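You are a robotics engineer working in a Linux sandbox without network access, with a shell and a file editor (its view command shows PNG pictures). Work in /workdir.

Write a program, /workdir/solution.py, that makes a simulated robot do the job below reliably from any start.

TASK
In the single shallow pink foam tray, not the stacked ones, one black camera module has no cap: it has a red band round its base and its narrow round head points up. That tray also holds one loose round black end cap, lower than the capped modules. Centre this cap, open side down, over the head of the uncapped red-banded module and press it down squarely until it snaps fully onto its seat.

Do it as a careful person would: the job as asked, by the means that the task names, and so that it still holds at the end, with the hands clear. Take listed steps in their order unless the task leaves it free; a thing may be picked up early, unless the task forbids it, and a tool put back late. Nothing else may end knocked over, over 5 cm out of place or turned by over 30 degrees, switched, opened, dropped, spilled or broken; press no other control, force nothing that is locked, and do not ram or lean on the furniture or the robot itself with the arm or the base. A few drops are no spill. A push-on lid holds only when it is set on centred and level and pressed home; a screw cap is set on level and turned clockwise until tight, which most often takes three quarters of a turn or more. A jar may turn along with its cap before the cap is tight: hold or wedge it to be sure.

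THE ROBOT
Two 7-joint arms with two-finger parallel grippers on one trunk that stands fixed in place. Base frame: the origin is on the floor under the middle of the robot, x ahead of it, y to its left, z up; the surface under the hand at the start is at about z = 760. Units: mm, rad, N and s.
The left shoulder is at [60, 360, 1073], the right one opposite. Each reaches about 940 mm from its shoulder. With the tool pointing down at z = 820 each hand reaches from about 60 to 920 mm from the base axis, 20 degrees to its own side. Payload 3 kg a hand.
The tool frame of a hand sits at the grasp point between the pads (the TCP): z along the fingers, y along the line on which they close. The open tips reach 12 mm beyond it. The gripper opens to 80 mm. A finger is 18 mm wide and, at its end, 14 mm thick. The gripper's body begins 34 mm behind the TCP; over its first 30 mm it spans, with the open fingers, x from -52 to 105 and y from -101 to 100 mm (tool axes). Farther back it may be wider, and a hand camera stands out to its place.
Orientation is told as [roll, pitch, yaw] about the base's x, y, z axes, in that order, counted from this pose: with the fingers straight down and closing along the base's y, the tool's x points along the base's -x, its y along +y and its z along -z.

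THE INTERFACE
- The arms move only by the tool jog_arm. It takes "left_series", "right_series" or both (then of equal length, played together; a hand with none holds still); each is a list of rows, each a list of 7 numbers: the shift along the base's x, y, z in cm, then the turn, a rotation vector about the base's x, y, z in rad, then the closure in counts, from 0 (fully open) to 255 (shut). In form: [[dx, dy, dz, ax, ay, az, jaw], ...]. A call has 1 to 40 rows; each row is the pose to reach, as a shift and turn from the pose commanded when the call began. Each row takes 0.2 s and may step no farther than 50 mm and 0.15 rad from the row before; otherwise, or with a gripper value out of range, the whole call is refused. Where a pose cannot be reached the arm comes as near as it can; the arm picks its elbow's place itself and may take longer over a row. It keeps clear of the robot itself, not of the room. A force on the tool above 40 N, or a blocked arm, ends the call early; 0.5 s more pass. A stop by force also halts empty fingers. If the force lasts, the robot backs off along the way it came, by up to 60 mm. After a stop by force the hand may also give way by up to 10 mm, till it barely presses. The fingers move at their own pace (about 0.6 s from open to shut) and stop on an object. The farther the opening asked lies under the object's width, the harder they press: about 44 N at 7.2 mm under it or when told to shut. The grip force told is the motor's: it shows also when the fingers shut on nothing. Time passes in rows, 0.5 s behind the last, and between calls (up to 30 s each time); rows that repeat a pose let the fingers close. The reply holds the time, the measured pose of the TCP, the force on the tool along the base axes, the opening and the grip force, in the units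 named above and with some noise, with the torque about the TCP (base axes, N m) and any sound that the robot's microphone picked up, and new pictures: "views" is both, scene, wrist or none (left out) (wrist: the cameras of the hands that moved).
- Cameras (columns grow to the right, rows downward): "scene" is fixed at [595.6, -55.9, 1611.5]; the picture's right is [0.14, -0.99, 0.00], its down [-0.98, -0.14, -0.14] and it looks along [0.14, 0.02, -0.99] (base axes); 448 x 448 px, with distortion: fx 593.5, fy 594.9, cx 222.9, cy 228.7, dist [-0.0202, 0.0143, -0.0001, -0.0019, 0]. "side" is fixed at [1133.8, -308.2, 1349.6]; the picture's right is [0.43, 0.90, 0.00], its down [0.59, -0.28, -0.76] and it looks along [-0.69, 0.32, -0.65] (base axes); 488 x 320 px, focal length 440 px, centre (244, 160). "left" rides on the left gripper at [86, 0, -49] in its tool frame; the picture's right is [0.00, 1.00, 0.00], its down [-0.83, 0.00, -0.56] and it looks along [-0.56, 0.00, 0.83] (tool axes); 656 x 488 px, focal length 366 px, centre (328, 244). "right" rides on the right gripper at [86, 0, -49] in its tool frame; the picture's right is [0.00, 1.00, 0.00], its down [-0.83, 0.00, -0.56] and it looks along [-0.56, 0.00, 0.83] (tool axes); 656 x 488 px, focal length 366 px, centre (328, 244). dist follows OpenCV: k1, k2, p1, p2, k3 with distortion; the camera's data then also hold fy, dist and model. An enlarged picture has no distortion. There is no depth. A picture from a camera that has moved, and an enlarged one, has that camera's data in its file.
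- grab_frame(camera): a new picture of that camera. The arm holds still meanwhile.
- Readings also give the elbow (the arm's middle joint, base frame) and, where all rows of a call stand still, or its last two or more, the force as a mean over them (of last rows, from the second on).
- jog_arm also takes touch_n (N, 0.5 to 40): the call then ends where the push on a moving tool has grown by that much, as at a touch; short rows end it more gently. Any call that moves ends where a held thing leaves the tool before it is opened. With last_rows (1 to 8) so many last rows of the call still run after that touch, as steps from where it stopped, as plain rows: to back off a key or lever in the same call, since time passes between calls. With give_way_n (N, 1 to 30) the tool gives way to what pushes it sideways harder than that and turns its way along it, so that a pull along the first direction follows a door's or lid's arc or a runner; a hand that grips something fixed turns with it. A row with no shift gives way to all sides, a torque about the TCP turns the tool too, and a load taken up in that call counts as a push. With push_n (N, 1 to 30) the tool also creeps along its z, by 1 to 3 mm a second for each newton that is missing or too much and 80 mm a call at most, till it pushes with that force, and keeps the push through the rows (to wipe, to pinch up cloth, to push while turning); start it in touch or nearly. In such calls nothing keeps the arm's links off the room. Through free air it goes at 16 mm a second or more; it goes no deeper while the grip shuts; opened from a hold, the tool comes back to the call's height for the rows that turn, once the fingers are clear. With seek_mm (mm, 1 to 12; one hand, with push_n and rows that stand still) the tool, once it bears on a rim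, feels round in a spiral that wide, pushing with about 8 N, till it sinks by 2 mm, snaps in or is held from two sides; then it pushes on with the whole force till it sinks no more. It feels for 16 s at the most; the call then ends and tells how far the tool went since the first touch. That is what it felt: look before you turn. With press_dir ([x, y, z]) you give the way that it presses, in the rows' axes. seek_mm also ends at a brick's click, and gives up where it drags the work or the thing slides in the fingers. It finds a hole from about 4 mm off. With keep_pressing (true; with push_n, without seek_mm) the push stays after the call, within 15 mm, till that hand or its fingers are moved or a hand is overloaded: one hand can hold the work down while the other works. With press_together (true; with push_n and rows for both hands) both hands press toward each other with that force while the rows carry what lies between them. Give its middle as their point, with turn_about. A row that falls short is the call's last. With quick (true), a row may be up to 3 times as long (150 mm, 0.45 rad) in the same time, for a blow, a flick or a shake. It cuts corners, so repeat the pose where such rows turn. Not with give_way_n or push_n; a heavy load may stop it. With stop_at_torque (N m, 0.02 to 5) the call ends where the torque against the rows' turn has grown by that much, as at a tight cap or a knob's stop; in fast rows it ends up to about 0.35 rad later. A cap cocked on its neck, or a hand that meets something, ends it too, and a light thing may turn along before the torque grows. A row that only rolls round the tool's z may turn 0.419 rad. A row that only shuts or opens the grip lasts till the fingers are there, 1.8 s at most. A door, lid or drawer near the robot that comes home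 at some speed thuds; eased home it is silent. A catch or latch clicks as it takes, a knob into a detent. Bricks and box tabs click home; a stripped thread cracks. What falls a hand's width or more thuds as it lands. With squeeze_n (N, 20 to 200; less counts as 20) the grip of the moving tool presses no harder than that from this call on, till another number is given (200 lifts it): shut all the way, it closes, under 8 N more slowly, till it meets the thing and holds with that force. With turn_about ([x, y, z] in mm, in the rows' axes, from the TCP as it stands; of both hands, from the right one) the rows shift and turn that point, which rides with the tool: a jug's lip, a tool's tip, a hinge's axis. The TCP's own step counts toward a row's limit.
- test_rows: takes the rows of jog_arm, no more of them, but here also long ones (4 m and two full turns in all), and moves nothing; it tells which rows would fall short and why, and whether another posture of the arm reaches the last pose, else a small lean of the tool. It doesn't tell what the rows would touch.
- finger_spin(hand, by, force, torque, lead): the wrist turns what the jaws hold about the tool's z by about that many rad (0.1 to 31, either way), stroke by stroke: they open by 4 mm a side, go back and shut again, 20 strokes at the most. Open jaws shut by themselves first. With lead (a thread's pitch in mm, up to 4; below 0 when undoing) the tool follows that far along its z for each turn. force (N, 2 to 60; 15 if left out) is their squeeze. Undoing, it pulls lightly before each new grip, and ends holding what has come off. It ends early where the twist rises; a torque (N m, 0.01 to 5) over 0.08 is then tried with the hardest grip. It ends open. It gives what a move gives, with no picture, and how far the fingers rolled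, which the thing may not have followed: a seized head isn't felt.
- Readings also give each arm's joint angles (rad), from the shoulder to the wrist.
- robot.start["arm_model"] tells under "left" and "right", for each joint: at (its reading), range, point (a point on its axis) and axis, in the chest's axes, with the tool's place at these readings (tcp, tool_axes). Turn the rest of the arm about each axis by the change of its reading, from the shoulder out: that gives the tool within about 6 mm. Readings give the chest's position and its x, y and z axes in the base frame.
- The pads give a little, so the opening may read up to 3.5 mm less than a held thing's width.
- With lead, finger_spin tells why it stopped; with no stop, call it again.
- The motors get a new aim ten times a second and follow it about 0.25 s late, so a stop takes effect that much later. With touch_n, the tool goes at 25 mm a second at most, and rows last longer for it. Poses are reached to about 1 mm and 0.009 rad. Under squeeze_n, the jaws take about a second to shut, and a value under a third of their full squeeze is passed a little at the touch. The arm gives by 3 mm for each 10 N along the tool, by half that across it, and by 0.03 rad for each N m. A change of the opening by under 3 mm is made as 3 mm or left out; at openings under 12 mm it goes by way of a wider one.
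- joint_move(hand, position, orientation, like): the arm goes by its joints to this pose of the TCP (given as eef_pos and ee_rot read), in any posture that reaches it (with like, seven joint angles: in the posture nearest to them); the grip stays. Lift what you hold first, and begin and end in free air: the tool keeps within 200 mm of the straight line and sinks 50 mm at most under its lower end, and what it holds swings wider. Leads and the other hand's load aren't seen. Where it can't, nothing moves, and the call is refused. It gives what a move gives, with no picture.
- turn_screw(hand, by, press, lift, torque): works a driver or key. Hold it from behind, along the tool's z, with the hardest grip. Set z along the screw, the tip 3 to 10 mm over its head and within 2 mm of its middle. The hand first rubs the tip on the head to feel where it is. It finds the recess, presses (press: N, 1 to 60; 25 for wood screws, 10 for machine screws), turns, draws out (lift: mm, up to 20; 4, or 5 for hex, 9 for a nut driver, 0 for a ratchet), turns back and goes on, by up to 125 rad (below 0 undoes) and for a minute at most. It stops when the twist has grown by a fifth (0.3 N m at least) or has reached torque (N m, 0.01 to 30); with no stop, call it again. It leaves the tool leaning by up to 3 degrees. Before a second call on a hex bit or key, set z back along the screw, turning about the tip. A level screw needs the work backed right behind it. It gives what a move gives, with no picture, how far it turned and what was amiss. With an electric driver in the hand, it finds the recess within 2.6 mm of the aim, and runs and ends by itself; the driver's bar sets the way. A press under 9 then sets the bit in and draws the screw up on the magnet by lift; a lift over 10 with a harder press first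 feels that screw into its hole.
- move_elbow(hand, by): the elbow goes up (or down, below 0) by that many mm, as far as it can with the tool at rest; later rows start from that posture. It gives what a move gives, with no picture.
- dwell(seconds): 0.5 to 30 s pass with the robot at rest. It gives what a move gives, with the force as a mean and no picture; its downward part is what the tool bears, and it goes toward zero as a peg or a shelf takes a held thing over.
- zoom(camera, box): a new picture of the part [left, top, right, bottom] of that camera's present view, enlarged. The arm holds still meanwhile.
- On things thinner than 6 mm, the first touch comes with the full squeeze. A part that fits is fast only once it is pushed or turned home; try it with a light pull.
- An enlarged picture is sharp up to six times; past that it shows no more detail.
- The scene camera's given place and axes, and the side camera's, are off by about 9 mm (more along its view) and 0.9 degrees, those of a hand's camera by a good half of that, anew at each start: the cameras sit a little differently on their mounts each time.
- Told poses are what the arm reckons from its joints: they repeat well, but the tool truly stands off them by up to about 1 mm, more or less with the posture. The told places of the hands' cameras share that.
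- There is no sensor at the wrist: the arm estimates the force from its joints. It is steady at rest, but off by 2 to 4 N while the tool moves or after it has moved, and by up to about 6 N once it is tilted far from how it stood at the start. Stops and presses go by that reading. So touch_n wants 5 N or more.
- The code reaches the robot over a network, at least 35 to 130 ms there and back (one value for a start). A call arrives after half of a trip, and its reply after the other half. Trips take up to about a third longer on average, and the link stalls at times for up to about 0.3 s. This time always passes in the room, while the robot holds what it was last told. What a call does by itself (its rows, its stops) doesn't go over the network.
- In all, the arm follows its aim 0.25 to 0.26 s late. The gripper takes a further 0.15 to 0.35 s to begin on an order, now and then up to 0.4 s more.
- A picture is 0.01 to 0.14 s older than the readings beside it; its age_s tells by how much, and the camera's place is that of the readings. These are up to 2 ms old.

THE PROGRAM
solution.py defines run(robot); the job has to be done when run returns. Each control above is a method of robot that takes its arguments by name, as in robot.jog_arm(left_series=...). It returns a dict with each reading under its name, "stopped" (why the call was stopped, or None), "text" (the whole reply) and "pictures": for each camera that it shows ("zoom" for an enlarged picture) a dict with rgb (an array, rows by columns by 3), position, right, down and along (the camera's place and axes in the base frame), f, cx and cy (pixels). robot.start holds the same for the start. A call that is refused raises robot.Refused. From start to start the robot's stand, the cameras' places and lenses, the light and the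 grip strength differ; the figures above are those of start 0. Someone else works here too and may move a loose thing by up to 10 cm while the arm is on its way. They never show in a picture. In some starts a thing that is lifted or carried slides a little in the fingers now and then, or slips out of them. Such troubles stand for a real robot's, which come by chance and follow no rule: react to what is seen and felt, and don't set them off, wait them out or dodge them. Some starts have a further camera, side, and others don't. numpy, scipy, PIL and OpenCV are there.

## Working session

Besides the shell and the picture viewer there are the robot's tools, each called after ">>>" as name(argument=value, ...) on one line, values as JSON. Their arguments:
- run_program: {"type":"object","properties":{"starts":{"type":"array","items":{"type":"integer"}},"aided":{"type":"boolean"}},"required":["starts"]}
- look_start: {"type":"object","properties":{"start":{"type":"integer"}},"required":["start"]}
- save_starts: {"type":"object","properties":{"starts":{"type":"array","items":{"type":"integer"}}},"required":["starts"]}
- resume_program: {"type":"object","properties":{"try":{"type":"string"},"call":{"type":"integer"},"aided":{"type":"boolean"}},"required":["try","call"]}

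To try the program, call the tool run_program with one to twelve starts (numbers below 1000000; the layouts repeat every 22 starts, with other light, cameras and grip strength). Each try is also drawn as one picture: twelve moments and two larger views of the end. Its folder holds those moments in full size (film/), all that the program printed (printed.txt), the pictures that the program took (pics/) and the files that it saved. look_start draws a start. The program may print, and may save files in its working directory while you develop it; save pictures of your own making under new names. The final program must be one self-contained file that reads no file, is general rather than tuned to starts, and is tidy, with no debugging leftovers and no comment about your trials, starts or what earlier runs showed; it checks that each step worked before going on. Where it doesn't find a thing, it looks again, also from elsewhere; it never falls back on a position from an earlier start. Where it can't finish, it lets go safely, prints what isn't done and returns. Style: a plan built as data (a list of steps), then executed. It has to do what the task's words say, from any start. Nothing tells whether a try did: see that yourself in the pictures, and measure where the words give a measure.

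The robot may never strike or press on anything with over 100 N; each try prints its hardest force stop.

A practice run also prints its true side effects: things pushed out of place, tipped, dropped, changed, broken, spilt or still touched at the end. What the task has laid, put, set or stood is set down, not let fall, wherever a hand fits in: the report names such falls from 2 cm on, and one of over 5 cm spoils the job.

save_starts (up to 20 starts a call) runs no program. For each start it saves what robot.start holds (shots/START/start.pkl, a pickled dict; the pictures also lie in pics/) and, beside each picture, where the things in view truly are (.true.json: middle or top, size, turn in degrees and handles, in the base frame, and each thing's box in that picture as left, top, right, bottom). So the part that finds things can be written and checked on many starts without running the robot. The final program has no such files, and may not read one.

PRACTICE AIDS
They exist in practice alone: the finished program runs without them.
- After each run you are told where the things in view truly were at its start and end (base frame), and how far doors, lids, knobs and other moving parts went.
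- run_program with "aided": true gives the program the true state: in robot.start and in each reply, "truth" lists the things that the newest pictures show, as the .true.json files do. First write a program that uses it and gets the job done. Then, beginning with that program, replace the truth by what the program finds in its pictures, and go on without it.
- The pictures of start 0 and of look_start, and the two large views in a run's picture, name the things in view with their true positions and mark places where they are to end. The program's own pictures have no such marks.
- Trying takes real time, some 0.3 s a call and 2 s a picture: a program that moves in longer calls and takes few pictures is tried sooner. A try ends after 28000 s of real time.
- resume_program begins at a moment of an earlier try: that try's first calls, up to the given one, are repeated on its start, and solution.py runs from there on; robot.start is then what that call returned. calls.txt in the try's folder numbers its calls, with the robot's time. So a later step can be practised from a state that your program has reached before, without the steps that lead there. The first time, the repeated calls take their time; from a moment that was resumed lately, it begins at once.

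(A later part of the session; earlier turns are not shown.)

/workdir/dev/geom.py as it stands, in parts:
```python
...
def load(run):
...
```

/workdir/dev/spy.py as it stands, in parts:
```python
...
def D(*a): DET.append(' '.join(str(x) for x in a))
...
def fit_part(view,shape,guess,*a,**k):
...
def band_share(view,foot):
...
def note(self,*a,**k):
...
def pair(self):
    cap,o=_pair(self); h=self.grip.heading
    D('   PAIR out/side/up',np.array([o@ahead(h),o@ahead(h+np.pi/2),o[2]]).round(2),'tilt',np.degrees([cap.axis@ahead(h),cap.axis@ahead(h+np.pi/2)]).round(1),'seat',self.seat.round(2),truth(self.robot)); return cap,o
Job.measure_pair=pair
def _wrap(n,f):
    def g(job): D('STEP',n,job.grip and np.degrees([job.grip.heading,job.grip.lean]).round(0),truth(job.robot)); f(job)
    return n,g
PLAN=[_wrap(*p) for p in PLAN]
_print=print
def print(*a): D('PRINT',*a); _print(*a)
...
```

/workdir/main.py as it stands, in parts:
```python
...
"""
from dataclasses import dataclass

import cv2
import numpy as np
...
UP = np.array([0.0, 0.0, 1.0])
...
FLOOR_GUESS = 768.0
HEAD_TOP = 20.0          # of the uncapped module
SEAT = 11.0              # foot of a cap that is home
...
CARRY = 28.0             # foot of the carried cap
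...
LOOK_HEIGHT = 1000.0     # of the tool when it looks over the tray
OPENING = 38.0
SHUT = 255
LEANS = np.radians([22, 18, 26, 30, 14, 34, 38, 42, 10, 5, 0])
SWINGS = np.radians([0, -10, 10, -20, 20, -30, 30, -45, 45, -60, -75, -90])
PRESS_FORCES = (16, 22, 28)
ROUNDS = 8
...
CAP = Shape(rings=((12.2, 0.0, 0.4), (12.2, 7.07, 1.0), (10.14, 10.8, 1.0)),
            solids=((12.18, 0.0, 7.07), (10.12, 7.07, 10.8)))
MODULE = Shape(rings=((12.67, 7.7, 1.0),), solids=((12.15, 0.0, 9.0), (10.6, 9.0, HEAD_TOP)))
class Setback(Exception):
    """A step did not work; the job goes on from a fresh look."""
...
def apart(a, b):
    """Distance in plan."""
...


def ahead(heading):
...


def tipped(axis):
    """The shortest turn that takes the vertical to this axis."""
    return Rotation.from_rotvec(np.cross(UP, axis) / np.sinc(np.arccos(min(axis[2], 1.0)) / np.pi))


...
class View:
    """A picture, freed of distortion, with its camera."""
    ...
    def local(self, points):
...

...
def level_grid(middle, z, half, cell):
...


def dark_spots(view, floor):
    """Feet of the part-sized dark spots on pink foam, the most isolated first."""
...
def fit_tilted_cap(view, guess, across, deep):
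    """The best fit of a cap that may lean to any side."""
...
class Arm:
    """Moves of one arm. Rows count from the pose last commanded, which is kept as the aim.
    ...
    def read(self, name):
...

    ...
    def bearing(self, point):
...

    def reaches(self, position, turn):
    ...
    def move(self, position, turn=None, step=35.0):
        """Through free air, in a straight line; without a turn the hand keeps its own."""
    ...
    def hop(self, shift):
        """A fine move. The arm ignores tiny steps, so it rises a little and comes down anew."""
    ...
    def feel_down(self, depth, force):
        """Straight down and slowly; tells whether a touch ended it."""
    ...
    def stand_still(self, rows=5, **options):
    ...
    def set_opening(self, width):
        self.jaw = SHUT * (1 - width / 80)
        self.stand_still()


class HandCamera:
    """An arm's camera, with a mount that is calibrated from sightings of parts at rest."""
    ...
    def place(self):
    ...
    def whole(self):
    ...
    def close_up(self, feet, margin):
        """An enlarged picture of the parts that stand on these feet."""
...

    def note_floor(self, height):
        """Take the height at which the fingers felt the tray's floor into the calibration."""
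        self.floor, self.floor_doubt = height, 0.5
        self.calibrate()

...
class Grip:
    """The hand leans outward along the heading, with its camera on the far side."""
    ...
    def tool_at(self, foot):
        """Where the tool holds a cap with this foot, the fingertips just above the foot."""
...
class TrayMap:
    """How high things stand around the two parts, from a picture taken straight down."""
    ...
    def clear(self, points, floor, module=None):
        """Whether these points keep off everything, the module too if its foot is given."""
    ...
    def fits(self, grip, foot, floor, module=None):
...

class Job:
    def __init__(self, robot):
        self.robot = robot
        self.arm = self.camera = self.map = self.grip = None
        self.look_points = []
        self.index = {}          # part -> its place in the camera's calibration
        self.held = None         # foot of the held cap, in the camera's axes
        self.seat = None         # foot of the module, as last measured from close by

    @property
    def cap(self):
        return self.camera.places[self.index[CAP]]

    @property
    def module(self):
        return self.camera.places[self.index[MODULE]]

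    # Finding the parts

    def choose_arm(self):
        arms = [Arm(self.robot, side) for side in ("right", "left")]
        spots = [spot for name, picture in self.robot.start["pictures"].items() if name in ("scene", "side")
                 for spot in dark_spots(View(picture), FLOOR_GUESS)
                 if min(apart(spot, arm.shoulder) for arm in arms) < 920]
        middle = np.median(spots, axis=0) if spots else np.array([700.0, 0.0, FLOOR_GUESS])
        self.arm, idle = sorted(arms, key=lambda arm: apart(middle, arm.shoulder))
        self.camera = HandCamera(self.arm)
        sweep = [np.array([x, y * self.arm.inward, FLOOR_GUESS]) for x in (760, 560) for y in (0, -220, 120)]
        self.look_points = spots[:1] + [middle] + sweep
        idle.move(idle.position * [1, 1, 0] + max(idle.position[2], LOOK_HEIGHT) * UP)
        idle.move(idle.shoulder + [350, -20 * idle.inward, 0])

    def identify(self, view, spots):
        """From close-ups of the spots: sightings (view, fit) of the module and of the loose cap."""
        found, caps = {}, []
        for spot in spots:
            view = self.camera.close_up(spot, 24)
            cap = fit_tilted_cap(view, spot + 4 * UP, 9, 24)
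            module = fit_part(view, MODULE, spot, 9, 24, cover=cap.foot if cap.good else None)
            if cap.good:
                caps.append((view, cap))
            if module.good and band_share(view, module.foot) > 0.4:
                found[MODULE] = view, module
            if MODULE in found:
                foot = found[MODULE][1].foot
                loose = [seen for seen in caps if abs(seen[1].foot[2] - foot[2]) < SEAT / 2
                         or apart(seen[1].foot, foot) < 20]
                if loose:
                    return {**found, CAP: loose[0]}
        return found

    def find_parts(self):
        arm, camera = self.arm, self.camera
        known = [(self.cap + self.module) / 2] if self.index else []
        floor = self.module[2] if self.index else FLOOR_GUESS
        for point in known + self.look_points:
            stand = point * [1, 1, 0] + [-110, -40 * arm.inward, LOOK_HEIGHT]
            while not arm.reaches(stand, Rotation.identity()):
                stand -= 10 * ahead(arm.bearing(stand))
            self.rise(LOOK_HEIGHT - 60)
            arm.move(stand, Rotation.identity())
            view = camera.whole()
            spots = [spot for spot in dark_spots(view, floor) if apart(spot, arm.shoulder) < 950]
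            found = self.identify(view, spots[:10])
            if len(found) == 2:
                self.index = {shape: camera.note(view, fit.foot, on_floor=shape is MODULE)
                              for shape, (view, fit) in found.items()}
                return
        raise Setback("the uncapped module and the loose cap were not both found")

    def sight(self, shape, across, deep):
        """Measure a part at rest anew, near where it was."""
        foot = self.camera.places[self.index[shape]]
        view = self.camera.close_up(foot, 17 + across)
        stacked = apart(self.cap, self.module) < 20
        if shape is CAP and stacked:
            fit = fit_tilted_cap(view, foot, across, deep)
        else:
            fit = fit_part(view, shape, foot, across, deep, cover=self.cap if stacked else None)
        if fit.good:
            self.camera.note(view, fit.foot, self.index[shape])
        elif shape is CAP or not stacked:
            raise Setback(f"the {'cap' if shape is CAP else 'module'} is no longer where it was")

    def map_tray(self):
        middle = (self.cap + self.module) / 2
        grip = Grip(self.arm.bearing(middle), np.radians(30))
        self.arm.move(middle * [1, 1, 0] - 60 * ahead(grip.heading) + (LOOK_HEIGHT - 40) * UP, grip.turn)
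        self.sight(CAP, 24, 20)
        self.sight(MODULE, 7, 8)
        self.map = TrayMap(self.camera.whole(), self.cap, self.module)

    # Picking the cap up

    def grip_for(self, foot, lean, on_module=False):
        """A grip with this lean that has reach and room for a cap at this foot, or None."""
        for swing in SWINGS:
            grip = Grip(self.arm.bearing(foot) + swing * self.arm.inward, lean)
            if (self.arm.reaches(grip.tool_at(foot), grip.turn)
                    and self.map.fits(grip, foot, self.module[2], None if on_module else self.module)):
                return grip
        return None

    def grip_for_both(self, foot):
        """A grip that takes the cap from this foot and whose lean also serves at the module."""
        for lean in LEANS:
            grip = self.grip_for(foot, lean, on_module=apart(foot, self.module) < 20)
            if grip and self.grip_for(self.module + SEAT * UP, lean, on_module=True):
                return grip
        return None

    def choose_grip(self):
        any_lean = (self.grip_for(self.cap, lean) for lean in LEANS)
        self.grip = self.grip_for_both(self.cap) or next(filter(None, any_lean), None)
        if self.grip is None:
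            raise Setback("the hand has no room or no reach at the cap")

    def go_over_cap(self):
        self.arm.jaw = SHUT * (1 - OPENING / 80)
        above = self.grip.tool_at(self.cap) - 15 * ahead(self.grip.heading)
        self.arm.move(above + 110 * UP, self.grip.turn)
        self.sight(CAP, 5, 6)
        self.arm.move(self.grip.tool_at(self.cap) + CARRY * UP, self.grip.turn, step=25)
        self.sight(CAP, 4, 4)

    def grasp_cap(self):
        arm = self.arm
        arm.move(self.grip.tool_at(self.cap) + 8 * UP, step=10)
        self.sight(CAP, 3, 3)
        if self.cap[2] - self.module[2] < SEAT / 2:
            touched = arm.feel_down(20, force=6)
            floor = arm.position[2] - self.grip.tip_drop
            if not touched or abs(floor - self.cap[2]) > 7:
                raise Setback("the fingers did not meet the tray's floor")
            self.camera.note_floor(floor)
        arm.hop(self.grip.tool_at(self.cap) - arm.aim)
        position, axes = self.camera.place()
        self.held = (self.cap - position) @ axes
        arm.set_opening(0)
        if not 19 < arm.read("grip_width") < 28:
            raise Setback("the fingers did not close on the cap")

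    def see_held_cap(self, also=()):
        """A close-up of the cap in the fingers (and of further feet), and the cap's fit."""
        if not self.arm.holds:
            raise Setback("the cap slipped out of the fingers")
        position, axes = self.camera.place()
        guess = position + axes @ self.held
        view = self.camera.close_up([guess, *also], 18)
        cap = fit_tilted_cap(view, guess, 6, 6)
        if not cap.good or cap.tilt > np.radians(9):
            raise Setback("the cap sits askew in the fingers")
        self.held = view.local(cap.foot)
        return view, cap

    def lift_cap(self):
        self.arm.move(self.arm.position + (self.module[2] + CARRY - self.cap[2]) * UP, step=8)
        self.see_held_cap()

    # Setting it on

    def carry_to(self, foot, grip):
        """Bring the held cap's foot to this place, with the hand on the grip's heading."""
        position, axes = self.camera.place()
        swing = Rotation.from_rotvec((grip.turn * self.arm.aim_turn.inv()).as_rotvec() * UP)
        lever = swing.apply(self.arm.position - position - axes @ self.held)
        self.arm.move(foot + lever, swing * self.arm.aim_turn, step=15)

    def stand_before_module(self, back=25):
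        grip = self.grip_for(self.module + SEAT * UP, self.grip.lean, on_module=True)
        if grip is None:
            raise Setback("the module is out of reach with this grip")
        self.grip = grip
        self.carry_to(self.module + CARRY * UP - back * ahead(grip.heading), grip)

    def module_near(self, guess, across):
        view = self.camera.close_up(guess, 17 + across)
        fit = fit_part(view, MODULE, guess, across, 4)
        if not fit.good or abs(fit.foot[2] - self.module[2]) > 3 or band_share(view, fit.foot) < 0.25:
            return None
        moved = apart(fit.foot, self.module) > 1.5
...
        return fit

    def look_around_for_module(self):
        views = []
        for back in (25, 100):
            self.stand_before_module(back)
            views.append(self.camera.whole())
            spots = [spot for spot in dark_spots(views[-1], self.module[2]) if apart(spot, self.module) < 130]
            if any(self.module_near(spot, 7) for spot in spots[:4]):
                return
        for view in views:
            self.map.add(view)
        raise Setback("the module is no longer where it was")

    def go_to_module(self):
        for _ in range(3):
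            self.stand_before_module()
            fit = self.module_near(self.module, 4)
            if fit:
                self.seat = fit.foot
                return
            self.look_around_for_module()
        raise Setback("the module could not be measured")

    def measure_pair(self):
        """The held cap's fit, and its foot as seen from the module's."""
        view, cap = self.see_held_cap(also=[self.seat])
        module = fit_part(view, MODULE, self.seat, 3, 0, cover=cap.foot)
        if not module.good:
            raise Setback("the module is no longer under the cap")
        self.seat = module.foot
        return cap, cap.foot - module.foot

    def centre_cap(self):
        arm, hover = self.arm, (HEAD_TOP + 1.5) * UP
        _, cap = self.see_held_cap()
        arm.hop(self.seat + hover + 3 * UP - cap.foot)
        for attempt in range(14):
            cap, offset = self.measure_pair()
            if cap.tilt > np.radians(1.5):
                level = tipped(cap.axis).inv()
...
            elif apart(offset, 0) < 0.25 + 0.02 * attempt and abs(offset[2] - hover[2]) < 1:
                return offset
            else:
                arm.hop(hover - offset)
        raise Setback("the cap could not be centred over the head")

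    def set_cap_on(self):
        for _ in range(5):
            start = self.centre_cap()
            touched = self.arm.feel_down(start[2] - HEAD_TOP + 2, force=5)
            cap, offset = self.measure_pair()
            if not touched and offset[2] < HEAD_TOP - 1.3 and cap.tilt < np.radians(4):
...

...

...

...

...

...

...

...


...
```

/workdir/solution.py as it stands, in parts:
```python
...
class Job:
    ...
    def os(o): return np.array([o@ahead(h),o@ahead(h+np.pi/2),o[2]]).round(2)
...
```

```bash
cd /workdir && python - <<'E'
s=open('main.py').read()
a=s.index('class Job:')
s=s[:a]+'''class Job:
    """The steps of the job, and what they have found out so far."""

    def __init__(self, robot):
        arms = [Arm(robot, side) for side in ("right", "left")]
        spots = dark_spots(View(robot.start["pictures"]["scene"]), FLOOR_GUESS)
        middle = np.median(spots[:6], axis=0) if spots else np.array([700.0, 0.0, FLOOR_GUESS])
        self.arm, self.idle = sorted(arms, key=lambda arm: apart(middle, arm.shoulder))
        self.camera = HandCamera(self.arm)
        sweep = [np.array([x, y * self.arm.inward, FLOOR_GUESS]) for x in (800, 620) for y in (0, -200)]
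        self.look_points = spots[:1] + [middle] + sweep
        self.map = self.grip = None
        self.index = {}          # part -> its place in the camera's calibration
        self.held = None         # foot of the held cap, in the camera's axes
        self.seat = None         # foot of the module, as last measured from close by
        self.over_head = False   # whether the cap is already over the module's head
        self.snapped = False

    @property
    def cap(self):
        return self.camera.places[self.index[CAP]]

    @property
    def module(self):
        return self.camera.places[self.index[MODULE]]

    @property
    def stacked(self):
        return apart(self.cap, self.module) < 18

    @property
    def held_foot(self):
        position, axes = self.camera.place()
        return position + axes @ self.held

    def cap_is_off(self):
        return not self.over_head

    # Finding the parts

    def park_idle_arm(self):
        idle = self.idle
        rest = idle.shoulder + [350, -20 * idle.inward, 0]
        if apart(idle.position, rest) > 10:
            idle.move(at_height(idle.position, max(idle.position[2], LOOK_HEIGHT)))
            idle.move(rest)

    def identify(self, spots):
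        """From close-ups of the spots: sightings (view, fit) of the module and of the loose cap."""
        found, caps = {}, []
        for spot in spots:
            view = self.camera.close_up(spot, 24)
            cap = fit_tilted_cap(view, spot + 4 * UP, 9, 24)
            if not cap.good:
                module = fit_part(view, MODULE, spot, 9, 24)
            else:
                caps.append((view, cap))
                floor = self.module[2] if self.index else cap.foot[2] - SEAT
                module = fit_part(view, MODULE, at_height(cap.foot, floor), 8, 0, cover=cap.foot)
            if module.good and band_share(view, module.foot) > 0.4:
                found[MODULE] = view, module
            if MODULE in found:
                foot = found[MODULE][1].foot
                for view, cap in caps:
                    if abs(cap.foot[2] - foot[2]) < SEAT / 2 or apart(cap.foot, foot) < 18:
                        return {**found, CAP: (view, cap)}
        return found

    def find_parts(self):
        arm, camera = self.arm, self.camera
        known = [(self.cap + self.module) / 2] if self.index else []
        for point in known + self.look_points:
            stand = at_height(point, LOOK_HEIGHT) - [110, 40 * arm.inward, 0]
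            while not arm.reaches(stand, Rotation.identity()):
                stand -= 10 * ahead(arm.bearing(stand))
            self.withdraw()
            arm.move(stand, Rotation.identity())
            spots = [spot for spot in dark_spots(camera.whole(), camera.floor) if apart(spot, arm.shoulder) < 950]
            found = self.identify(spots[:10])
            if len(found) == 2:
                self.index = {shape: camera.note(view, fit.foot, on_floor=shape is MODULE)
                              for shape, (view, fit) in found.items()}
                return
        raise Setback("the uncapped module and the loose cap were not both found")

    def sight_cap(self, across, deep):
        """Measure the resting cap anew, near where it was."""
        view = self.camera.close_up(self.cap, 17 + across)
        fit = fit_tilted_cap(view, self.cap, across, deep) if self.stacked else fit_part(view, CAP, self.cap, across, deep)
        if not fit.good:
            raise Setback("the cap is no longer where it was")
        self.camera.note(view, fit.foot, self.index[CAP])
        return fit

    def sight_module(self, guess, across, deep=4):
        """Measure the module anew, near this guess; its fit, or None if it is not there."""
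        view = self.camera.close_up(guess, 17 + across)
        fit = fit_part(view, MODULE, guess, across, deep)
        if not fit.good or abs(fit.foot[2] - self.module[2]) > deep or band_share(view, fit.foot) < 0.25:
            return None
        moved = apart(fit.foot, self.module) > deep
        self.index[MODULE] = self.camera.note(view, fit.foot, None if moved else self.index[MODULE], on_floor=True)
        return fit

    def map_tray(self):
        middle = (self.cap + self.module) / 2
        grip = Grip(self.arm.bearing(middle), np.radians(30))
        self.arm.move(at_height(middle, LOOK_HEIGHT - 40) - 60 * ahead(grip.heading), grip.turn)
        self.sight_cap(24, 20)
        if not self.stacked and not self.sight_module(self.module, 9, 10):
            raise Setback("the module is no longer where it was")
        self.map = TrayMap(self.camera.whole(), self.cap, self.module)

    # Picking the cap up

    def grip_for(self, foot, lean):
        """A grip with this lean that has reach and room for a cap at this foot, or None."""
        beside = self.module if apart(foot, self.module) >= 18 else None
        for swing in SWINGS:
            grip = Grip(self.arm.bearing(foot) + swing * self.arm.inward, lean)
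            if self.arm.reaches(grip.tool_at(foot), grip.turn) and self.map.fits(grip, foot, self.module[2], beside):
                return grip
        return None

    def grip_for_both(self, foot):
        """A grip that takes the cap from this foot and whose lean also serves at the module."""
        for lean in LEANS:
            grip = self.grip_for(foot, lean)
            if grip and self.grip_for(self.module + SEAT * UP, lean):
                return grip
        return None

    def choose_grip(self):
        any_lean = (self.grip_for(self.cap, lean) for lean in LEANS)
        grip = self.grip_for_both(self.cap) or next(filter(None, any_lean), None)
        if grip is None:
            raise Setback("the hand has no room or no reach at the cap")
        self.grip = grip

    def go_over_cap(self):
        arm, grip = self.arm, self.grip
        arm.jaw = jaw_for(OPENING)
        arm.move(grip.tool_at(self.cap) - 15 * ahead(grip.heading) + 110 * UP, grip.turn)
        self.sight_cap(5, 6)
        arm.move(grip.tool_at(self.cap) + CARRY * UP, step=25)
        self.sight_cap(4, 4)
        if not self.stacked and self.cap[2] - self.module[2] > SEAT / 2:
            raise Setback("that cap does not lie on the tray's floor")

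    def grasp_cap(self):
        arm, grip = self.arm, self.grip
        arm.move(grip.tool_at(self.cap) + 8 * UP, step=10)
        cap = self.sight_cap(3, 3)
        self.seat = self.module
        self.over_head = self.stacked and cap.foot[2] - self.module[2] < SEAT + 3 and cap.tilt < np.radians(4)
        if not self.stacked:
            touched = arm.feel_down(20, force=6)
            floor = arm.position[2] - grip.tip_drop
            if not touched or abs(floor - self.cap[2]) > 7:
                raise Setback("the fingers did not meet the tray's floor")
            self.camera.note_floor(floor, self.index[CAP])
        arm.hop(grip.tool_at(self.cap) - arm.aim)
        position, axes = self.camera.place()
        self.held = (self.cap - position) @ axes
        arm.set_opening(0)
        if not 19 < arm.read("grip_width") < 28:
            arm.set_opening(OPENING)
            raise Setback("the fingers did not close on the cap")

    def see_held_cap(self, also=()):
        """A close-up of the cap in the fingers (and of further feet), and the cap's fit."""
        if not self.arm.holds:
            raise Setback("the cap slipped out of the fingers")
        view = self.camera.close_up([self.held_foot, *also], 18)
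        cap = fit_tilted_cap(view, self.held_foot, 6, 6)
        if not cap.good or cap.tilt > np.radians(9):
            raise Setback("the cap sits askew in the fingers")
        self.held = view.local(cap.foot)
        return view, cap

    def lift_cap(self):
        start = self.arm.position
        self.arm.move(start + (self.module[2] + CARRY - self.cap[2]) * UP, step=8)
        view, cap = self.see_held_cap()
        if self.stacked and band_share(view, cap.foot - (SEAT + 1) * cap.axis) > 0.6:
            self.arm.feel_down(self.arm.position[2] - start[2] + 2, force=6)
            self.over_head = True

    # Setting it on

    def carry_to(self, foot, grip):
        """Bring the held cap's foot to this place, with the hand on the grip's heading."""
        arm = self.arm
        swing = Rotation.from_rotvec((grip.turn * arm.aim_turn.inv()).as_rotvec() * UP)
        arm.move(foot + swing.apply(arm.position - self.held_foot), swing * arm.aim_turn, step=15)

    def stand_before_module(self, back):
        grip = self.grip_for(self.module + SEAT * UP, self.grip.lean)
        if grip is None:
            raise Setback("the module is out of reach with this grip")
        self.grip = grip
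        self.carry_to(self.module + CARRY * UP - back * ahead(grip.heading), grip)

    def look_around_for_module(self):
        for back in (25, 120):
            self.stand_before_module(back)
            spots = dark_spots(self.camera.whole(), self.module[2])
            spots = [spot for spot in spots if apart(spot, self.module) < 130]
            if any(self.sight_module(spot, 7) for spot in spots[:4]):
                return
        raise Setback("the module is no longer where it was")

    def go_to_module(self):
        for _ in range(3):
            self.stand_before_module(25)
            if self.sight_module(self.module, 4):
                self.seat = self.module
                return
            self.look_around_for_module()
        raise Setback("the module could not be measured")

    def measure_pair(self):
        """The held cap's fit, and its foot as seen from the module's."""
        view, cap = self.see_held_cap(also=[self.seat])
        module = fit_part(view, MODULE, self.seat, 3, 0, cover=cap.foot)
        if not module.good:
            raise Setback("the module is no longer under the cap")
        self.seat = module.foot
        return cap, cap.foot - module.foot

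    def centre_cap(self, hover):
        """Hold the cap level with its foot at this offset from the module's; gives its height."""
        arm = self.arm
        self.see_held_cap()
        arm.hop(self.seat + hover + 2 * UP - self.held_foot)
        for attempt in range(16):
            cap, offset = self.measure_pair()
            if cap.tilt > np.radians(1 + 0.1 * attempt):
                level = tipped(cap.axis).inv()
                arm.move(self.seat + hover + 3 * UP + level.apply(arm.position - cap.foot), level * arm.aim_turn, step=5)
            elif apart(offset, hover) < 0.25 + 0.02 * attempt and abs(offset[2] - hover[2]) < 0.8:
                return offset[2]
            else:
                arm.hop((hover - offset) * (0.7 if np.linalg.norm(hover - offset) < 1.5 else 1.0))
        raise Setback("the cap could not be centred over the head")

    def slips_over_head(self, height):
        """Lower the cap in small steps. The arm falls behind its aim if the rim lands on the head."""
        arm = self.arm
        for depth in (height - HEAD_TOP + 1.5, 1, 1, 1):
            if arm.feel_down(depth, force=6) or arm.position[2] - arm.aim[2] > 1:
                return False
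        arm.feel_down(HEAD_TOP - 4.5 - SEAT, force=6)
        return True

    def set_cap_on(self):
        for aside in ASIDES:
            slipped = self.slips_over_head(self.centre_cap(np.r_[aside, HEAD_TOP + 1.8]))
            cap, offset = self.measure_pair()
            if offset[2] < SEAT + 3 and cap.tilt < np.radians(4):
                self.over_head = True
                return
            if not slipped and abs(offset[2] - HEAD_TOP) < 1.5:
                self.seat = self.seat + (offset[2] - HEAD_TOP) * UP
            self.arm.move(self.arm.position + (HEAD_TOP + 3 - offset[2]) * UP, step=3)
        raise Setback("the cap does not go over the head")

    def press_cap_home(self):
        for force in PRESS_FORCES:
            self.arm.stand_still(8, push_n=force, press_dir=[0, 0, -1])
            self.snapped = "snap" in str(self.arm.reply.get("heard"))
            if self.snapped:
                break
        self.arm.set_opening(OPENING)

    def check_seat(self):
        self.arm.move(self.arm.position + 22 * UP)
        view = self.camera.close_up([self.seat, self.seat + SEAT * UP], 22)
        cap = fit_part(view, CAP, self.seat + SEAT * UP, 7, 5, axis=UP)
        module = fit_part(view, MODULE, at_height(cap.foot, self.seat[2]), 2, 0, cover=cap.foot)
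        if not (cap.good and module.good):
            raise Setback("the capped module is not to be seen")
        gap, off_centre = cap.foot[2] - module.foot[2] - SEAT, apart(cap.foot, module.foot)
        print(f"cap {gap:+.1f} mm over its seat, {off_centre:.1f} mm off centre, "
              f"tilted {np.degrees(cap.tilt):.1f} degrees, snap {'heard' if self.snapped else 'not heard'}")
        if gap > (2.0 if self.snapped else 0.7) or off_centre > 2 or cap.tilt > np.radians(4):
            raise Setback("the cap is not home")

    # Letting go

    def free_spot(self):
        """The nearest foot and grip for setting the cap down, best one that leads on to the module."""
        spots = level_grid(self.arm.position, self.module[2], 150, 15.0).reshape(-1, 3)
        disc = np.vstack([radius * ahead(np.arange(12) * np.pi / 6) for radius in (0, 9, 18)])
        usable = []
        for spot in spots[np.argsort(apart(spots, self.arm.position))]:
            if apart(spot, self.module) > 55 and self.map.clear(spot + disc, spot[2]):
                grip = self.grip_for(spot, self.grip.lean)
                if grip and self.grip_for_both(spot):
                    return spot, grip
                usable += [(spot, grip)] if grip else []
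        return usable[0] if usable else (self.cap, self.grip)

    def carry_to_free_spot(self):
        if self.arm.holds:
            spot, grip = self.free_spot()
            self.arm.move(self.arm.position + (spot[2] + CARRY - self.held_foot[2]) * UP, step=5)
            self.carry_to(spot + CARRY * UP, grip)
            self.carry_to(spot + 10 * UP, grip)

    def set_cap_down(self):
        if self.arm.holds:
            self.arm.feel_down(CARRY + 10, force=5)
            self.arm.move(self.arm.position + UP)

    def open_fingers(self):
        self.arm.set_opening(OPENING)

    def wait(self):
        self.arm.stand_still()

    def withdraw(self):
        arm = self.arm
        rise = LOOK_HEIGHT - 60 - arm.position[2]
        if rise > 5:
            end = arm.position + rise * (UP - 0.3 * ahead(arm.bearing(arm.position)))
            arm.move(arm.position + min(25, rise) * UP, step=10)
            arm.move(end)


class Step(NamedTuple):
    name: str
    action: Callable
    needed: Callable = lambda job: True


PLAN = [
    Step("park the idle arm", Job.park_idle_arm),
    Step("find the module and the loose cap", Job.find_parts),
    Step("map the tray from above", Job.map_tray),
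    Step("choose a grip", Job.choose_grip),
    Step("go over the cap", Job.go_over_cap),
    Step("grasp the cap", Job.grasp_cap),
    Step("lift the cap", Job.lift_cap, Job.cap_is_off),
    Step("carry the cap to the module", Job.go_to_module, Job.cap_is_off),
    Step("centre the cap and set it over the head", Job.set_cap_on, Job.cap_is_off),
    Step("press the cap home and open the fingers", Job.press_cap_home),
    Step("confirm that the cap is seated", Job.check_seat),
]

LET_GO = [
    Step("come to rest", Job.wait),
    Step("carry the cap to free floor", Job.carry_to_free_spot),
    Step("set the cap down", Job.set_cap_down),
    Step("open the fingers", Job.open_fingers),
    Step("take the hand away", Job.withdraw),
]


def run(robot):
    job = Job(robot)

    def works(step):
        try:
            if step.needed(job):
                step.action(job)
            return True
        except (Setback, robot.Refused) as setback:
            print(f"could not {step.name}: {setback}")
            return False

    for _ in range(ROUNDS):
        done = all(works(step) for step in PLAN)
        for step in LET_GO:
            works(step)
        if done:
            print("done: the cap is snapped onto the red-banded module")
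            return
    print("not done: the cap is not known to be snapped onto the red-banded module")
'''
s=s.replace('from dataclasses import dataclass\n','from dataclasses import dataclass\nfrom typing import Callable, NamedTuple\n')
s=s.replace('HEAD_TOP = 20.0 ','HEAD_TOP = 19.5 ')
s=s.replace('PRESS_FORCES =','''ASIDES = 0.35 * np.array([(0, 0), (0, 0), (0, 0), (1, 0), (-1, 0), (0, 1), (0, -1), (0, 0),
                          (1.5, 1.5), (-1.5, -1.5), (1.5, -1.5), (-1.5, 1.5)])
PRESS_FORCES =''')
s=s.replace('''def tipped(axis):''','''def at_height(point, z):
    return np.r_[point[:2], z]


def jaw_for(width):
    return SHUT * (1 - width / 80)


def tipped(axis):''')
s=s.replace('self.jaw = SHUT * (1 - width / 80)','self.jaw = jaw_for(width)')
s=s.replace('''    def note_floor(self, height):
        """Take the height at which the fingers felt the tray's floor into the calibration."""
        self.floor, self.floor_doubt = height, 0.5
''','''    def note_floor(self, height, index):
        """Take into the calibration that the fingers felt the floor of this place at this height."""
        self.floor, self.floor_doubt = height, 0.1
        self.on_floor.append(index)
''')
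open('main.py','w').write(s)
s=open('dev/spy.py').read()
s=s.replace('''def _wrap(n,f):''','''def _wrap(n,f,need):''').replace("    return n,g\n","    return Step(n,g,need)\n").replace("PLAN=[_wrap(*p) for p in PLAN]","""def _after_press(self):
    for force in PRESS_FORCES:
        self.arm.stand_still(8, push_n=force, press_dir=[0, 0, -1])
        self.snapped = "snap" in str(self.arm.reply.get("heard"))
        if self.snapped: break
    self.arm.set_opening(OPENING)
PLAN=[_wrap(*p) for p in PLAN]; LET_GO=[_wrap(*p) for p in LET_GO]""")
a=s.index('def _after_press'); b=s.index('PLAN=[_wrap')
s=s[:a]+'''_slip=Job.slips_over_head
def slip(self,h):
    r=_slip(self,h); D('   SLIP',r,'lag',round(self.arm.position[2]-self.arm.aim[2],1)); return r
Job.slips_over_head=slip
'''+s[b:]
open('dev/spy.py','w').write(s)
E
cat main.py dev/spy.py > solution.py && python -c "import solution"; cat > dev/summ.sh <<'E'
#!/bin/bash
# usage: summ.sh RUNPREFIX
for r in runs/$1_*; do echo "== $r"; grep -A2 "SLIP" $r/detail.txt >/dev/null; awk '/PAIR/{p=$0; n++; if(s){print "      ->",substr($0,21,30); s=0}} /SLIP/{print "  n="n, substr(p,21,48), $0; s=1} /PRINT/{print}' $r/detail.txt | cut -c1-170; done
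E
chmod +x dev/summ.sh
```

```text
(no output)
```

>>> run_program(starts=[2,4,9,6,7,8], aided=true)

```text
start 2: the program crashed; ended at 0 s after 0 calls; force stops 0; side effects: none; picture: runs/013_start2/film.png
truly, at the start (base frame, mm): red-banded reject module middle [790.0, -50.0, 778.0], turned -90.0 degrees; round cap middle [757.0, -201.0, 785.0], turned 80.0 degrees; camera module middle [757.0, -201.0, 778.0], turned 80.0 degrees; round cap middle [764.0, -166.0, 785.0], turned -150.0 degrees; round cap middle [789.0, -203.0, 785.0], turned -140.0 degrees; camera module middle [764.0, -166.0, 778.0], turned -150.0 degrees; camera module middle [789.0, -203.0, 778.0], turned -140.0 degrees; round cap middle [798.0, -158.0, 785.0], turned -145.0 degrees; camera module middle [878.0, -286.0, 823.0], turned -97.0 degrees; camera module middle [878.0, -319.0, 823.0], turned -81.0 degrees; camera module middle [798.0, -158.0, 778.0], turned -145.0 degrees; camera module middle [877.0, -353.0, 823.0], turned -88.0 degrees; camera module middle [876.0, -386.0, 823.0], turned -84.0 degrees; camera module middle [877.0, -420.0, 823.0], turned -87.0 degrees; camera module middle [911.0, -319.0, 823.0], turned -90.0 degrees; camera module middle [912.0, -286.0, 823.0], turned -93.0 degrees
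truly, at the end (base frame, mm): red-banded reject module middle [790.0, -50.0, 778.0], turned -90.0 degrees; round cap middle [757.0, -201.0, 785.0], turned 80.0 degrees; camera module middle [757.0, -201.0, 778.0], turned 80.0 degrees; round cap middle [764.0, -166.0, 785.0], turned -150.0 degrees; round cap middle [789.0, -203.0, 785.0], turned -140.0 degrees; camera module middle [764.0, -166.0, 778.0], turned -150.0 degrees; camera module middle [789.0, -203.0, 778.0], turned -140.0 degrees; round cap middle [798.0, -158.0, 785.0], turned -145.0 degrees; camera module middle [878.0, -286.0, 823.0], turned -97.0 degrees; camera module middle [878.0, -319.0, 823.0], turned -81.0 degrees; camera module middle [798.0, -158.0, 778.0], turned -145.0 degrees; camera module middle [877.0, -353.0, 823.0], turned -88.0 degrees; camera module middle [876.0, -386.0, 823.0], turned -84.0 degrees; camera module middle [877.0, -420.0, 823.0], turned -87.0 degrees; camera module middle [911.0, -319.0, 823.0], turned -90.0 degrees; camera module middle [912.0, -286.0, 823.0], turned -93.0 degrees
Traceback (most recent call last):
  File "solution.py", line 956, in run
    try: _run(Spy(robot))
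         ~~~~^^^^^^^^^^^^
  File "solution.py", line 902, in run
    done = all(works(step) for step in PLAN)
  File "solution.py", line 902, in <genexpr>
    done = all(works(step) for step in PLAN)
               ~~~~~^^^^^^
  File "solution.py", line 895, in works
    step.action(job)
    ~~~~~~~~~~~^^^^^
  File "solution.py", line 946, in g
    def g(job): D('STEP',n,job.grip and np.degrees([job.grip.heading,job.grip.lean]).round(0),truth(job.robot)); f(job)
                                                                                                    ^^^^^^^^^
AttributeError: 'Job' object has no attribute 'robot'

start 4: the program crashed; ended at 0 s after 0 calls; force stops 0; side effects: none; picture: runs/013_start4/film.png
truly, at the start (base frame, mm): red-banded reject module middle [740.0, -50.0, 778.0], turned -90.0 degrees; round cap middle [707.0, -201.0, 785.0], turned 80.0 degrees; round cap middle [714.0, -166.0, 785.0], turned -150.0 degrees; camera module middle [707.0, -201.0, 778.0], turned 80.0 degrees; camera module middle [714.0, -166.0, 778.0], turned -150.0 degrees; round cap middle [739.0, -203.0, 785.0], turned -140.0 degrees; round cap middle [748.0, -158.0, 785.0], turned -145.0 degrees; camera module middle [739.0, -203.0, 778.0], turned -140.0 degrees; camera module middle [748.0, -158.0, 778.0], turned -145.0 degrees; foam channel tray middle [909.0, 442.0, 953.0], turned -88.0 degrees; foam stacking tray middle [910.0, 427.0, 918.0], turned -90.0 degrees; round cap middle [750.0, 40.0, 774.0], turned -90.0 degrees; foam stacking tray middle [914.0, 424.0, 872.0], turned -91.0 degrees; camera module middle [828.0, -286.0, 823.0], turned -97.0 degrees; foam stacking tray middle [881.0, 409.0, 782.0], turned -88.0 degrees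; foam stacking tray middle [910.0, 420.0, 827.0], turned -90.0 degrees
truly, at the end (base frame, mm): red-banded reject module middle [740.0, -50.0, 778.0], turned -90.0 degrees; round cap middle [707.0, -201.0, 785.0], turned 80.0 degrees; round cap middle [714.0, -166.0, 785.0], turned -150.0 degrees; camera module middle [707.0, -201.0, 778.0], turned 80.0 degrees; camera module middle [714.0, -166.0, 778.0], turned -150.0 degrees; round cap middle [739.0, -203.0, 785.0], turned -140.0 degrees; round cap middle [748.0, -158.0, 785.0], turned -145.0 degrees; camera module middle [739.0, -203.0, 778.0], turned -140.0 degrees; camera module middle [748.0, -158.0, 778.0], turned -145.0 degrees; foam channel tray middle [909.0, 442.0, 953.0], turned -88.0 degrees; foam stacking tray middle [910.0, 427.0, 918.0], turned -90.0 degrees; round cap middle [750.0, 40.0, 774.0], turned -90.0 degrees; foam stacking tray middle [914.0, 424.0, 872.0], turned -91.0 degrees; camera module middle [828.0, -286.0, 823.0], turned -97.0 degrees; foam stacking tray middle [881.0, 409.0, 782.0], turned -88.0 degrees; foam stacking tray middle [910.0, 420.0, 827.0], turned -90.0 degrees
Traceback (most recent call last):
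  File "solution.py", line 956, in run
    try: _run(Spy(robot))
         ~~~~^^^^^^^^^^^^
  File "solution.py", line 902, in run
    done = all(works(step) for step in PLAN)
  File "solution.py", line 902, in <genexpr>
    done = all(works(step) for step in PLAN)
               ~~~~~^^^^^^
  File "solution.py", line 895, in works
    step.action(job)
    ~~~~~~~~~~~^^^^^
  File "solution.py", line 946, in g
    def g(job): D('STEP',n,job.grip and np.degrees([job.grip.heading,job.grip.lean]).round(0),truth(job.robot)); f(job)
                                                                                                    ^^^^^^^^^
AttributeError: 'Job' object has no attribute 'robot'

start 9: the program crashed; ended at 0 s after 0 calls; force stops 0; side effects: none; picture: runs/013_start9/film.png
truly, at the start (base frame, mm): red-banded reject module middle [740.0, -50.0, 778.0], turned -90.0 degrees; round cap middle [707.0, -201.0, 785.0], turned 80.0 degrees; camera module middle [707.0, -201.0, 778.0], turned 80.0 degrees; round cap middle [739.0, -203.0, 785.0], turned -140.0 degrees; round cap middle [714.0, -166.0, 785.0], turned -150.0 degrees; camera module middle [739.0, -203.0, 778.0], turned -140.0 degrees; camera module middle [714.0, -166.0, 778.0], turned -150.0 degrees; round cap middle [748.0, -158.0, 785.0], turned -145.0 degrees; camera module middle [828.0, -286.0, 823.0], turned -97.0 degrees; camera module middle [828.0, -319.0, 823.0], turned -81.0 degrees; camera module middle [748.0, -158.0, 778.0], turned -145.0 degrees; camera module middle [827.0, -353.0, 823.0], turned -88.0 degrees; round cap middle [900.0, 301.0, 965.0], turned 139.0 degrees; camera module middle [900.0, 301.0, 958.0], turned 139.0 degrees; round cap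 middle [901.0, 273.0, 965.0], turned 128.0 degrees; camera module middle [901.0, 273.0, 958.0], turned 128.0 degrees
truly, at the end (base frame, mm): red-banded reject module middle [740.0, -50.0, 778.0], turned -90.0 degrees; round cap middle [707.0, -201.0, 785.0], turned 80.0 degrees; camera module middle [707.0, -201.0, 778.0], turned 80.0 degrees; round cap middle [739.0, -203.0, 785.0], turned -140.0 degrees; round cap middle [714.0, -166.0, 785.0], turned -150.0 degrees; camera module middle [739.0, -203.0, 778.0], turned -140.0 degrees; camera module middle [714.0, -166.0, 778.0], turned -150.0 degrees; round cap middle [748.0, -158.0, 785.0], turned -145.0 degrees; camera module middle [828.0, -286.0, 823.0], turned -97.0 degrees; camera module middle [828.0, -319.0, 823.0], turned -81.0 degrees; camera module middle [748.0, -158.0, 778.0], turned -145.0 degrees; camera module middle [827.0, -353.0, 823.0], turned -88.0 degrees; round cap middle [900.0, 301.0, 965.0], turned 139.0 degrees; camera module middle [900.0, 301.0, 958.0], turned 139.0 degrees; round cap middle [901.0, 273.0, 965.0], turned 128.0 degrees; camera module middle [901.0, 273.0, 958.0], turned 128.0 degrees
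Traceback (most recent call last):
  File "solution.py", line 956, in run
    try: _run(Spy(robot))
         ~~~~^^^^^^^^^^^^
  File "solution.py", line 902, in run
    done = all(works(step) for step in PLAN)
  File "solution.py", line 902, in <genexpr>
    done = all(works(step) for step in PLAN)
               ~~~~~^^^^^^
  File "solution.py", line 895, in works
    step.action(job)
    ~~~~~~~~~~~^^^^^
  File "solution.py", line 946, in g
    def g(job): D('STEP',n,job.grip and np.degrees([job.grip.heading,job.grip.lean]).round(0),truth(job.robot)); f(job)
                                                                                                    ^^^^^^^^^
AttributeError: 'Job' object has no attribute 'robot'

start 6: the program crashed; ended at 0 s after 0 calls; force stops 0; side effects: none; picture: runs/013_start6/film.png
truly, at the start (base frame, mm): red-banded reject module middle [790.0, -100.0, 778.0], turned -90.0 degrees; round cap middle [800.0, -10.0, 774.0], turned -90.0 degrees; round cap middle [757.0, -251.0, 785.0], turned 80.0 degrees; round cap middle [764.0, -216.0, 785.0], turned -150.0 degrees; camera module middle [757.0, -251.0, 778.0], turned 80.0 degrees; camera module middle [764.0, -216.0, 778.0], turned -150.0 degrees; round cap middle [789.0, -253.0, 785.0], turned -140.0 degrees; round cap middle [798.0, -208.0, 785.0], turned -145.0 degrees; camera module middle [789.0, -253.0, 778.0], turned -140.0 degrees; round cap middle [951.0, 223.0, 965.0], turned 128.0 degrees; camera module middle [798.0, -208.0, 778.0], turned -145.0 degrees; round cap middle [950.0, 251.0, 965.0], turned 139.0 degrees
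truly, at the end (base frame, mm): red-banded reject module middle [790.0, -100.0, 778.0], turned -90.0 degrees; round cap middle [800.0, -10.0, 774.0], turned -90.0 degrees; round cap middle [757.0, -251.0, 785.0], turned 80.0 degrees; round cap middle [764.0, -216.0, 785.0], turned -150.0 degrees; camera module middle [757.0, -251.0, 778.0], turned 80.0 degrees; camera module middle [764.0, -216.0, 778.0], turned -150.0 degrees; round cap middle [789.0, -253.0, 785.0], turned -140.0 degrees; round cap middle [798.0, -208.0, 785.0], turned -145.0 degrees; camera module middle [789.0, -253.0, 778.0], turned -140.0 degrees; round cap middle [951.0, 223.0, 965.0], turned 128.0 degrees; camera module middle [798.0, -208.0, 778.0], turned -145.0 degrees; round cap middle [950.0, 251.0, 965.0], turned 139.0 degrees
Traceback (most recent call last):
  File "solution.py", line 956, in run
    try: _run(Spy(robot))
         ~~~~^^^^^^^^^^^^
  File "solution.py", line 902, in run
    done = all(works(step) for step in PLAN)
  File "solution.py", line 902, in <genexpr>
    done = all(works(step) for step in PLAN)
               ~~~~~^^^^^^
  File "solution.py", line 895, in works
    step.action(job)
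    ~~~~~~~~~~~^^^^^
  File "solution.py", line 946, in g
    def g(job): D('STEP',n,job.grip and np.degrees([job.grip.heading,job.grip.lean]).round(0),truth(job.robot)); f(job)
                                                                                                    ^^^^^^^^^
AttributeError: 'Job' object has no attribute 'robot'

start 7: the program crashed; ended at 0 s after 0 calls; force stops 0; side effects: none; picture: runs/013_start7/film.png
truly, at the start (base frame, mm): red-banded reject module middle [740.0, -50.0, 778.0], turned -90.0 degrees; round cap middle [707.0, -201.0, 785.0], turned 80.0 degrees; round cap middle [714.0, -166.0, 785.0], turned -150.0 degrees; camera module middle [707.0, -201.0, 778.0], turned 80.0 degrees; camera module middle [714.0, -166.0, 778.0], turned -150.0 degrees; round cap middle [739.0, -203.0, 785.0], turned -140.0 degrees; round cap middle [748.0, -158.0, 785.0], turned -145.0 degrees; camera module middle [739.0, -203.0, 778.0], turned -140.0 degrees; camera module middle [748.0, -158.0, 778.0], turned -145.0 degrees; round cap middle [750.0, 40.0, 774.0], turned -90.0 degrees; camera module middle [828.0, -286.0, 823.0], turned -97.0 degrees; camera module middle [828.0, -319.0, 823.0], turned -81.0 degrees; round cap middle [901.0, 273.0, 965.0], turned 128.0 degrees; round cap middle [900.0, 301.0, 965.0], turned 139.0 degrees; camera module middle [827.0, -353.0, 823.0], turned -88.0 degrees; camera module middle [862.0, -286.0, 823.0], turned -93.0 degrees
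truly, at the end (base frame, mm): red-banded reject module middle [740.0, -50.0, 778.0], turned -90.0 degrees; round cap middle [707.0, -201.0, 785.0], turned 80.0 degrees; round cap middle [714.0, -166.0, 785.0], turned -150.0 degrees; camera module middle [707.0, -201.0, 778.0], turned 80.0 degrees; camera module middle [714.0, -166.0, 778.0], turned -150.0 degrees; round cap middle [739.0, -203.0, 785.0], turned -140.0 degrees; round cap middle [748.0, -158.0, 785.0], turned -145.0 degrees; camera module middle [739.0, -203.0, 778.0], turned -140.0 degrees; camera module middle [748.0, -158.0, 778.0], turned -145.0 degrees; round cap middle [750.0, 40.0, 774.0], turned -90.0 degrees; camera module middle [828.0, -286.0, 823.0], turned -97.0 degrees; camera module middle [828.0, -319.0, 823.0], turned -81.0 degrees; round cap middle [901.0, 273.0, 965.0], turned 128.0 degrees; round cap middle [900.0, 301.0, 965.0], turned 139.0 degrees; camera module middle [827.0, -353.0, 823.0], turned -88.0 degrees; camera module middle [862.0, -286.0, 823.0], turned -93.0 degrees
Traceback (most recent call last):
  File "solution.py", line 956, in run
    try: _run(Spy(robot))
         ~~~~^^^^^^^^^^^^
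  File "solution.py", line 902, in run
    done = all(works(step) for step in PLAN)
  File "solution.py", line 902, in <genexpr>
    done = all(works(step) for step in PLAN)
               ~~~~~^^^^^^
  File "solution.py", line 895, in works
    step.action(job)
    ~~~~~~~~~~~^^^^^
  File "solution.py", line 946, in g
    def g(job): D('STEP',n,job.grip and np.degrees([job.grip.heading,job.grip.lean]).round(0),truth(job.robot)); f(job)
                                                                                                    ^^^^^^^^^
AttributeError: 'Job' object has no attribute 'robot'

start 8: the program crashed; ended at 0 s after 0 calls; force stops 0; side effects: none; picture: runs/013_start8/film.png
truly, at the start (base frame, mm): red-banded reject module middle [790.0, -50.0, 778.0], turned -90.0 degrees; round cap middle [757.0, -201.0, 785.0], turned 80.0 degrees; round cap middle [764.0, -166.0, 785.0], turned -150.0 degrees; camera module middle [757.0, -201.0, 778.0], turned 80.0 degrees; camera module middle [764.0, -166.0, 778.0], turned -150.0 degrees; round cap middle [789.0, -203.0, 785.0], turned -140.0 degrees; camera module middle [789.0, -203.0, 778.0], turned -140.0 degrees; round cap middle [798.0, -158.0, 785.0], turned -145.0 degrees; camera module middle [798.0, -158.0, 778.0], turned -145.0 degrees; camera module middle [878.0, -286.0, 823.0], turned -97.0 degrees; camera module middle [878.0, -319.0, 823.0], turned -81.0 degrees; camera module middle [877.0, -353.0, 823.0], turned -88.0 degrees; camera module middle [912.0, -286.0, 823.0], turned -93.0 degrees; camera module middle [911.0, -319.0, 823.0], turned -90.0 degrees; camera module middle [910.0, -354.0, 823.0], turned -90.0 degrees; round cap middle [800.0, 40.0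, 774.0], turned -90.0 degrees
truly, at the end (base frame, mm): red-banded reject module middle [790.0, -50.0, 778.0], turned -90.0 degrees; round cap middle [757.0, -201.0, 785.0], turned 80.0 degrees; round cap middle [764.0, -166.0, 785.0], turned -150.0 degrees; camera module middle [757.0, -201.0, 778.0], turned 80.0 degrees; camera module middle [764.0, -166.0, 778.0], turned -150.0 degrees; round cap middle [789.0, -203.0, 785.0], turned -140.0 degrees; camera module middle [789.0, -203.0, 778.0], turned -140.0 degrees; round cap middle [798.0, -158.0, 785.0], turned -145.0 degrees; camera module middle [798.0, -158.0, 778.0], turned -145.0 degrees; camera module middle [878.0, -286.0, 823.0], turned -97.0 degrees; camera module middle [878.0, -319.0, 823.0], turned -81.0 degrees; camera module middle [877.0, -353.0, 823.0], turned -88.0 degrees; camera module middle [912.0, -286.0, 823.0], turned -93.0 degrees; camera module middle [911.0, -319.0, 823.0], turned -90.0 degrees; camera module middle [910.0, -354.0, 823.0], turned -90.0 degrees; round cap middle [800.0, 40.0, 774.0], turned -90.0 degrees
Traceback (most recent call last):
  File "solution.py", line 956, in run
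    try: _run(Spy(robot))
         ~~~~^^^^^^^^^^^^
  File "solution.py", line 902, in run
    done = all(works(step) for step in PLAN)
  File "solution.py", line 902, in <genexpr>
    done = all(works(step) for step in PLAN)
               ~~~~~^^^^^^
  File "solution.py", line 895, in works
    step.action(job)
    ~~~~~~~~~~~^^^^^
  File "solution.py", line 946, in g
    def g(job): D('STEP',n,job.grip and np.degrees([job.grip.heading,job.grip.lean]).round(0),truth(job.robot)); f(job)
                                                                                                    ^^^^^^^^^
AttributeError: 'Job' object has no attribute 'robot'
```

```bash
cd /workdir && dev/summ.sh 013
```

```text
== runs/013_start2
== runs/013_start4
== runs/013_start6
== runs/013_start7
== runs/013_start8
== runs/013_start9
```

```bash
cd /workdir && sed -i 's/truth(job.robot)/truth(job.arm.robot)/; s/truth(self.robot)/truth(self.arm.robot)/' dev/spy.py && cat main.py dev/spy.py > solution.py && cat > dev/replay.py <<'E'
"""Smoke test: feed logged replies (in order, by call name) to solution.py."""
import pickle,sys,runpy,os,tempfile
st,L=pickle.load(open(sys.argv[1]+'/log.pkl','rb'))
path=os.path.abspath(sys.argv[2] if len(sys.argv)>2 else 'solution.py')
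class End(BaseException): pass
class R:
    class Refused(Exception): pass
    start=st; i=0
    def __getattr__(s,name):
        def call(**kw):
            while R.i<len(L) and L[R.i][0]!=name: R.i+=1
            if R.i>=len(L): raise End
            R.i+=1; return L[R.i-1][2]
        return call
os.chdir('/tmp')
try: runpy.run_path(path)['run'](R())
except End: print('log ended')
print('used',R.i,'of',len(L))
E
timeout 250 python dev/replay.py runs/009_start0 2>&1 | tail -8; grep -c . /tmp/detail.txt; grep STEP /tmp/detail.txt | head -14 | cut -c1-60
```

```text
could not take the hand away: the arm fell short of its aim
could not find the module and the loose cap: the arm fell short of its aim
could not find the module and the loose cap: the arm fell short of its aim
could not find the module and the loose cap: the arm fell short of its aim
could not find the module and the loose cap: the arm fell short of its aim
could not take the hand away: the arm fell short of its aim
not done: the cap is not known to be snapped onto the red-banded module
used 113 of 418
139
STEP park the idle arm None 
STEP find the module and the loose cap None [([790.0, -100.0
STEP map the tray from above None [([790.0, -100.0, 778.0], 
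STEP come to rest None [([790.0, -100.0, 778.0], 0), ([800.0
STEP carry the cap to free floor None [([790.0, -100.0, 778.
STEP set the cap down None [([790.0, -100.0, 778.0], 0), ([8
STEP open the fingers None [([790.0, -100.0, 778.0], 0), ([8
STEP take the hand away None [([790.0, -100.0, 778.0], 0), (
STEP park the idle arm None [([790.0, -100.0, 778.0], 0), ([
STEP find the module and the loose cap None [([790.0, -100.0
STEP come to rest None [([790.0, -100.0, 778.0], 0), ([800.0
STEP carry the cap to free floor None [([790.0, -100.0, 778.
STEP set the cap down None [([790.0, -100.0, 778.0], 0), ([8
STEP open the fingers None [([790.0, -100.0, 778.0], 0), ([8
```

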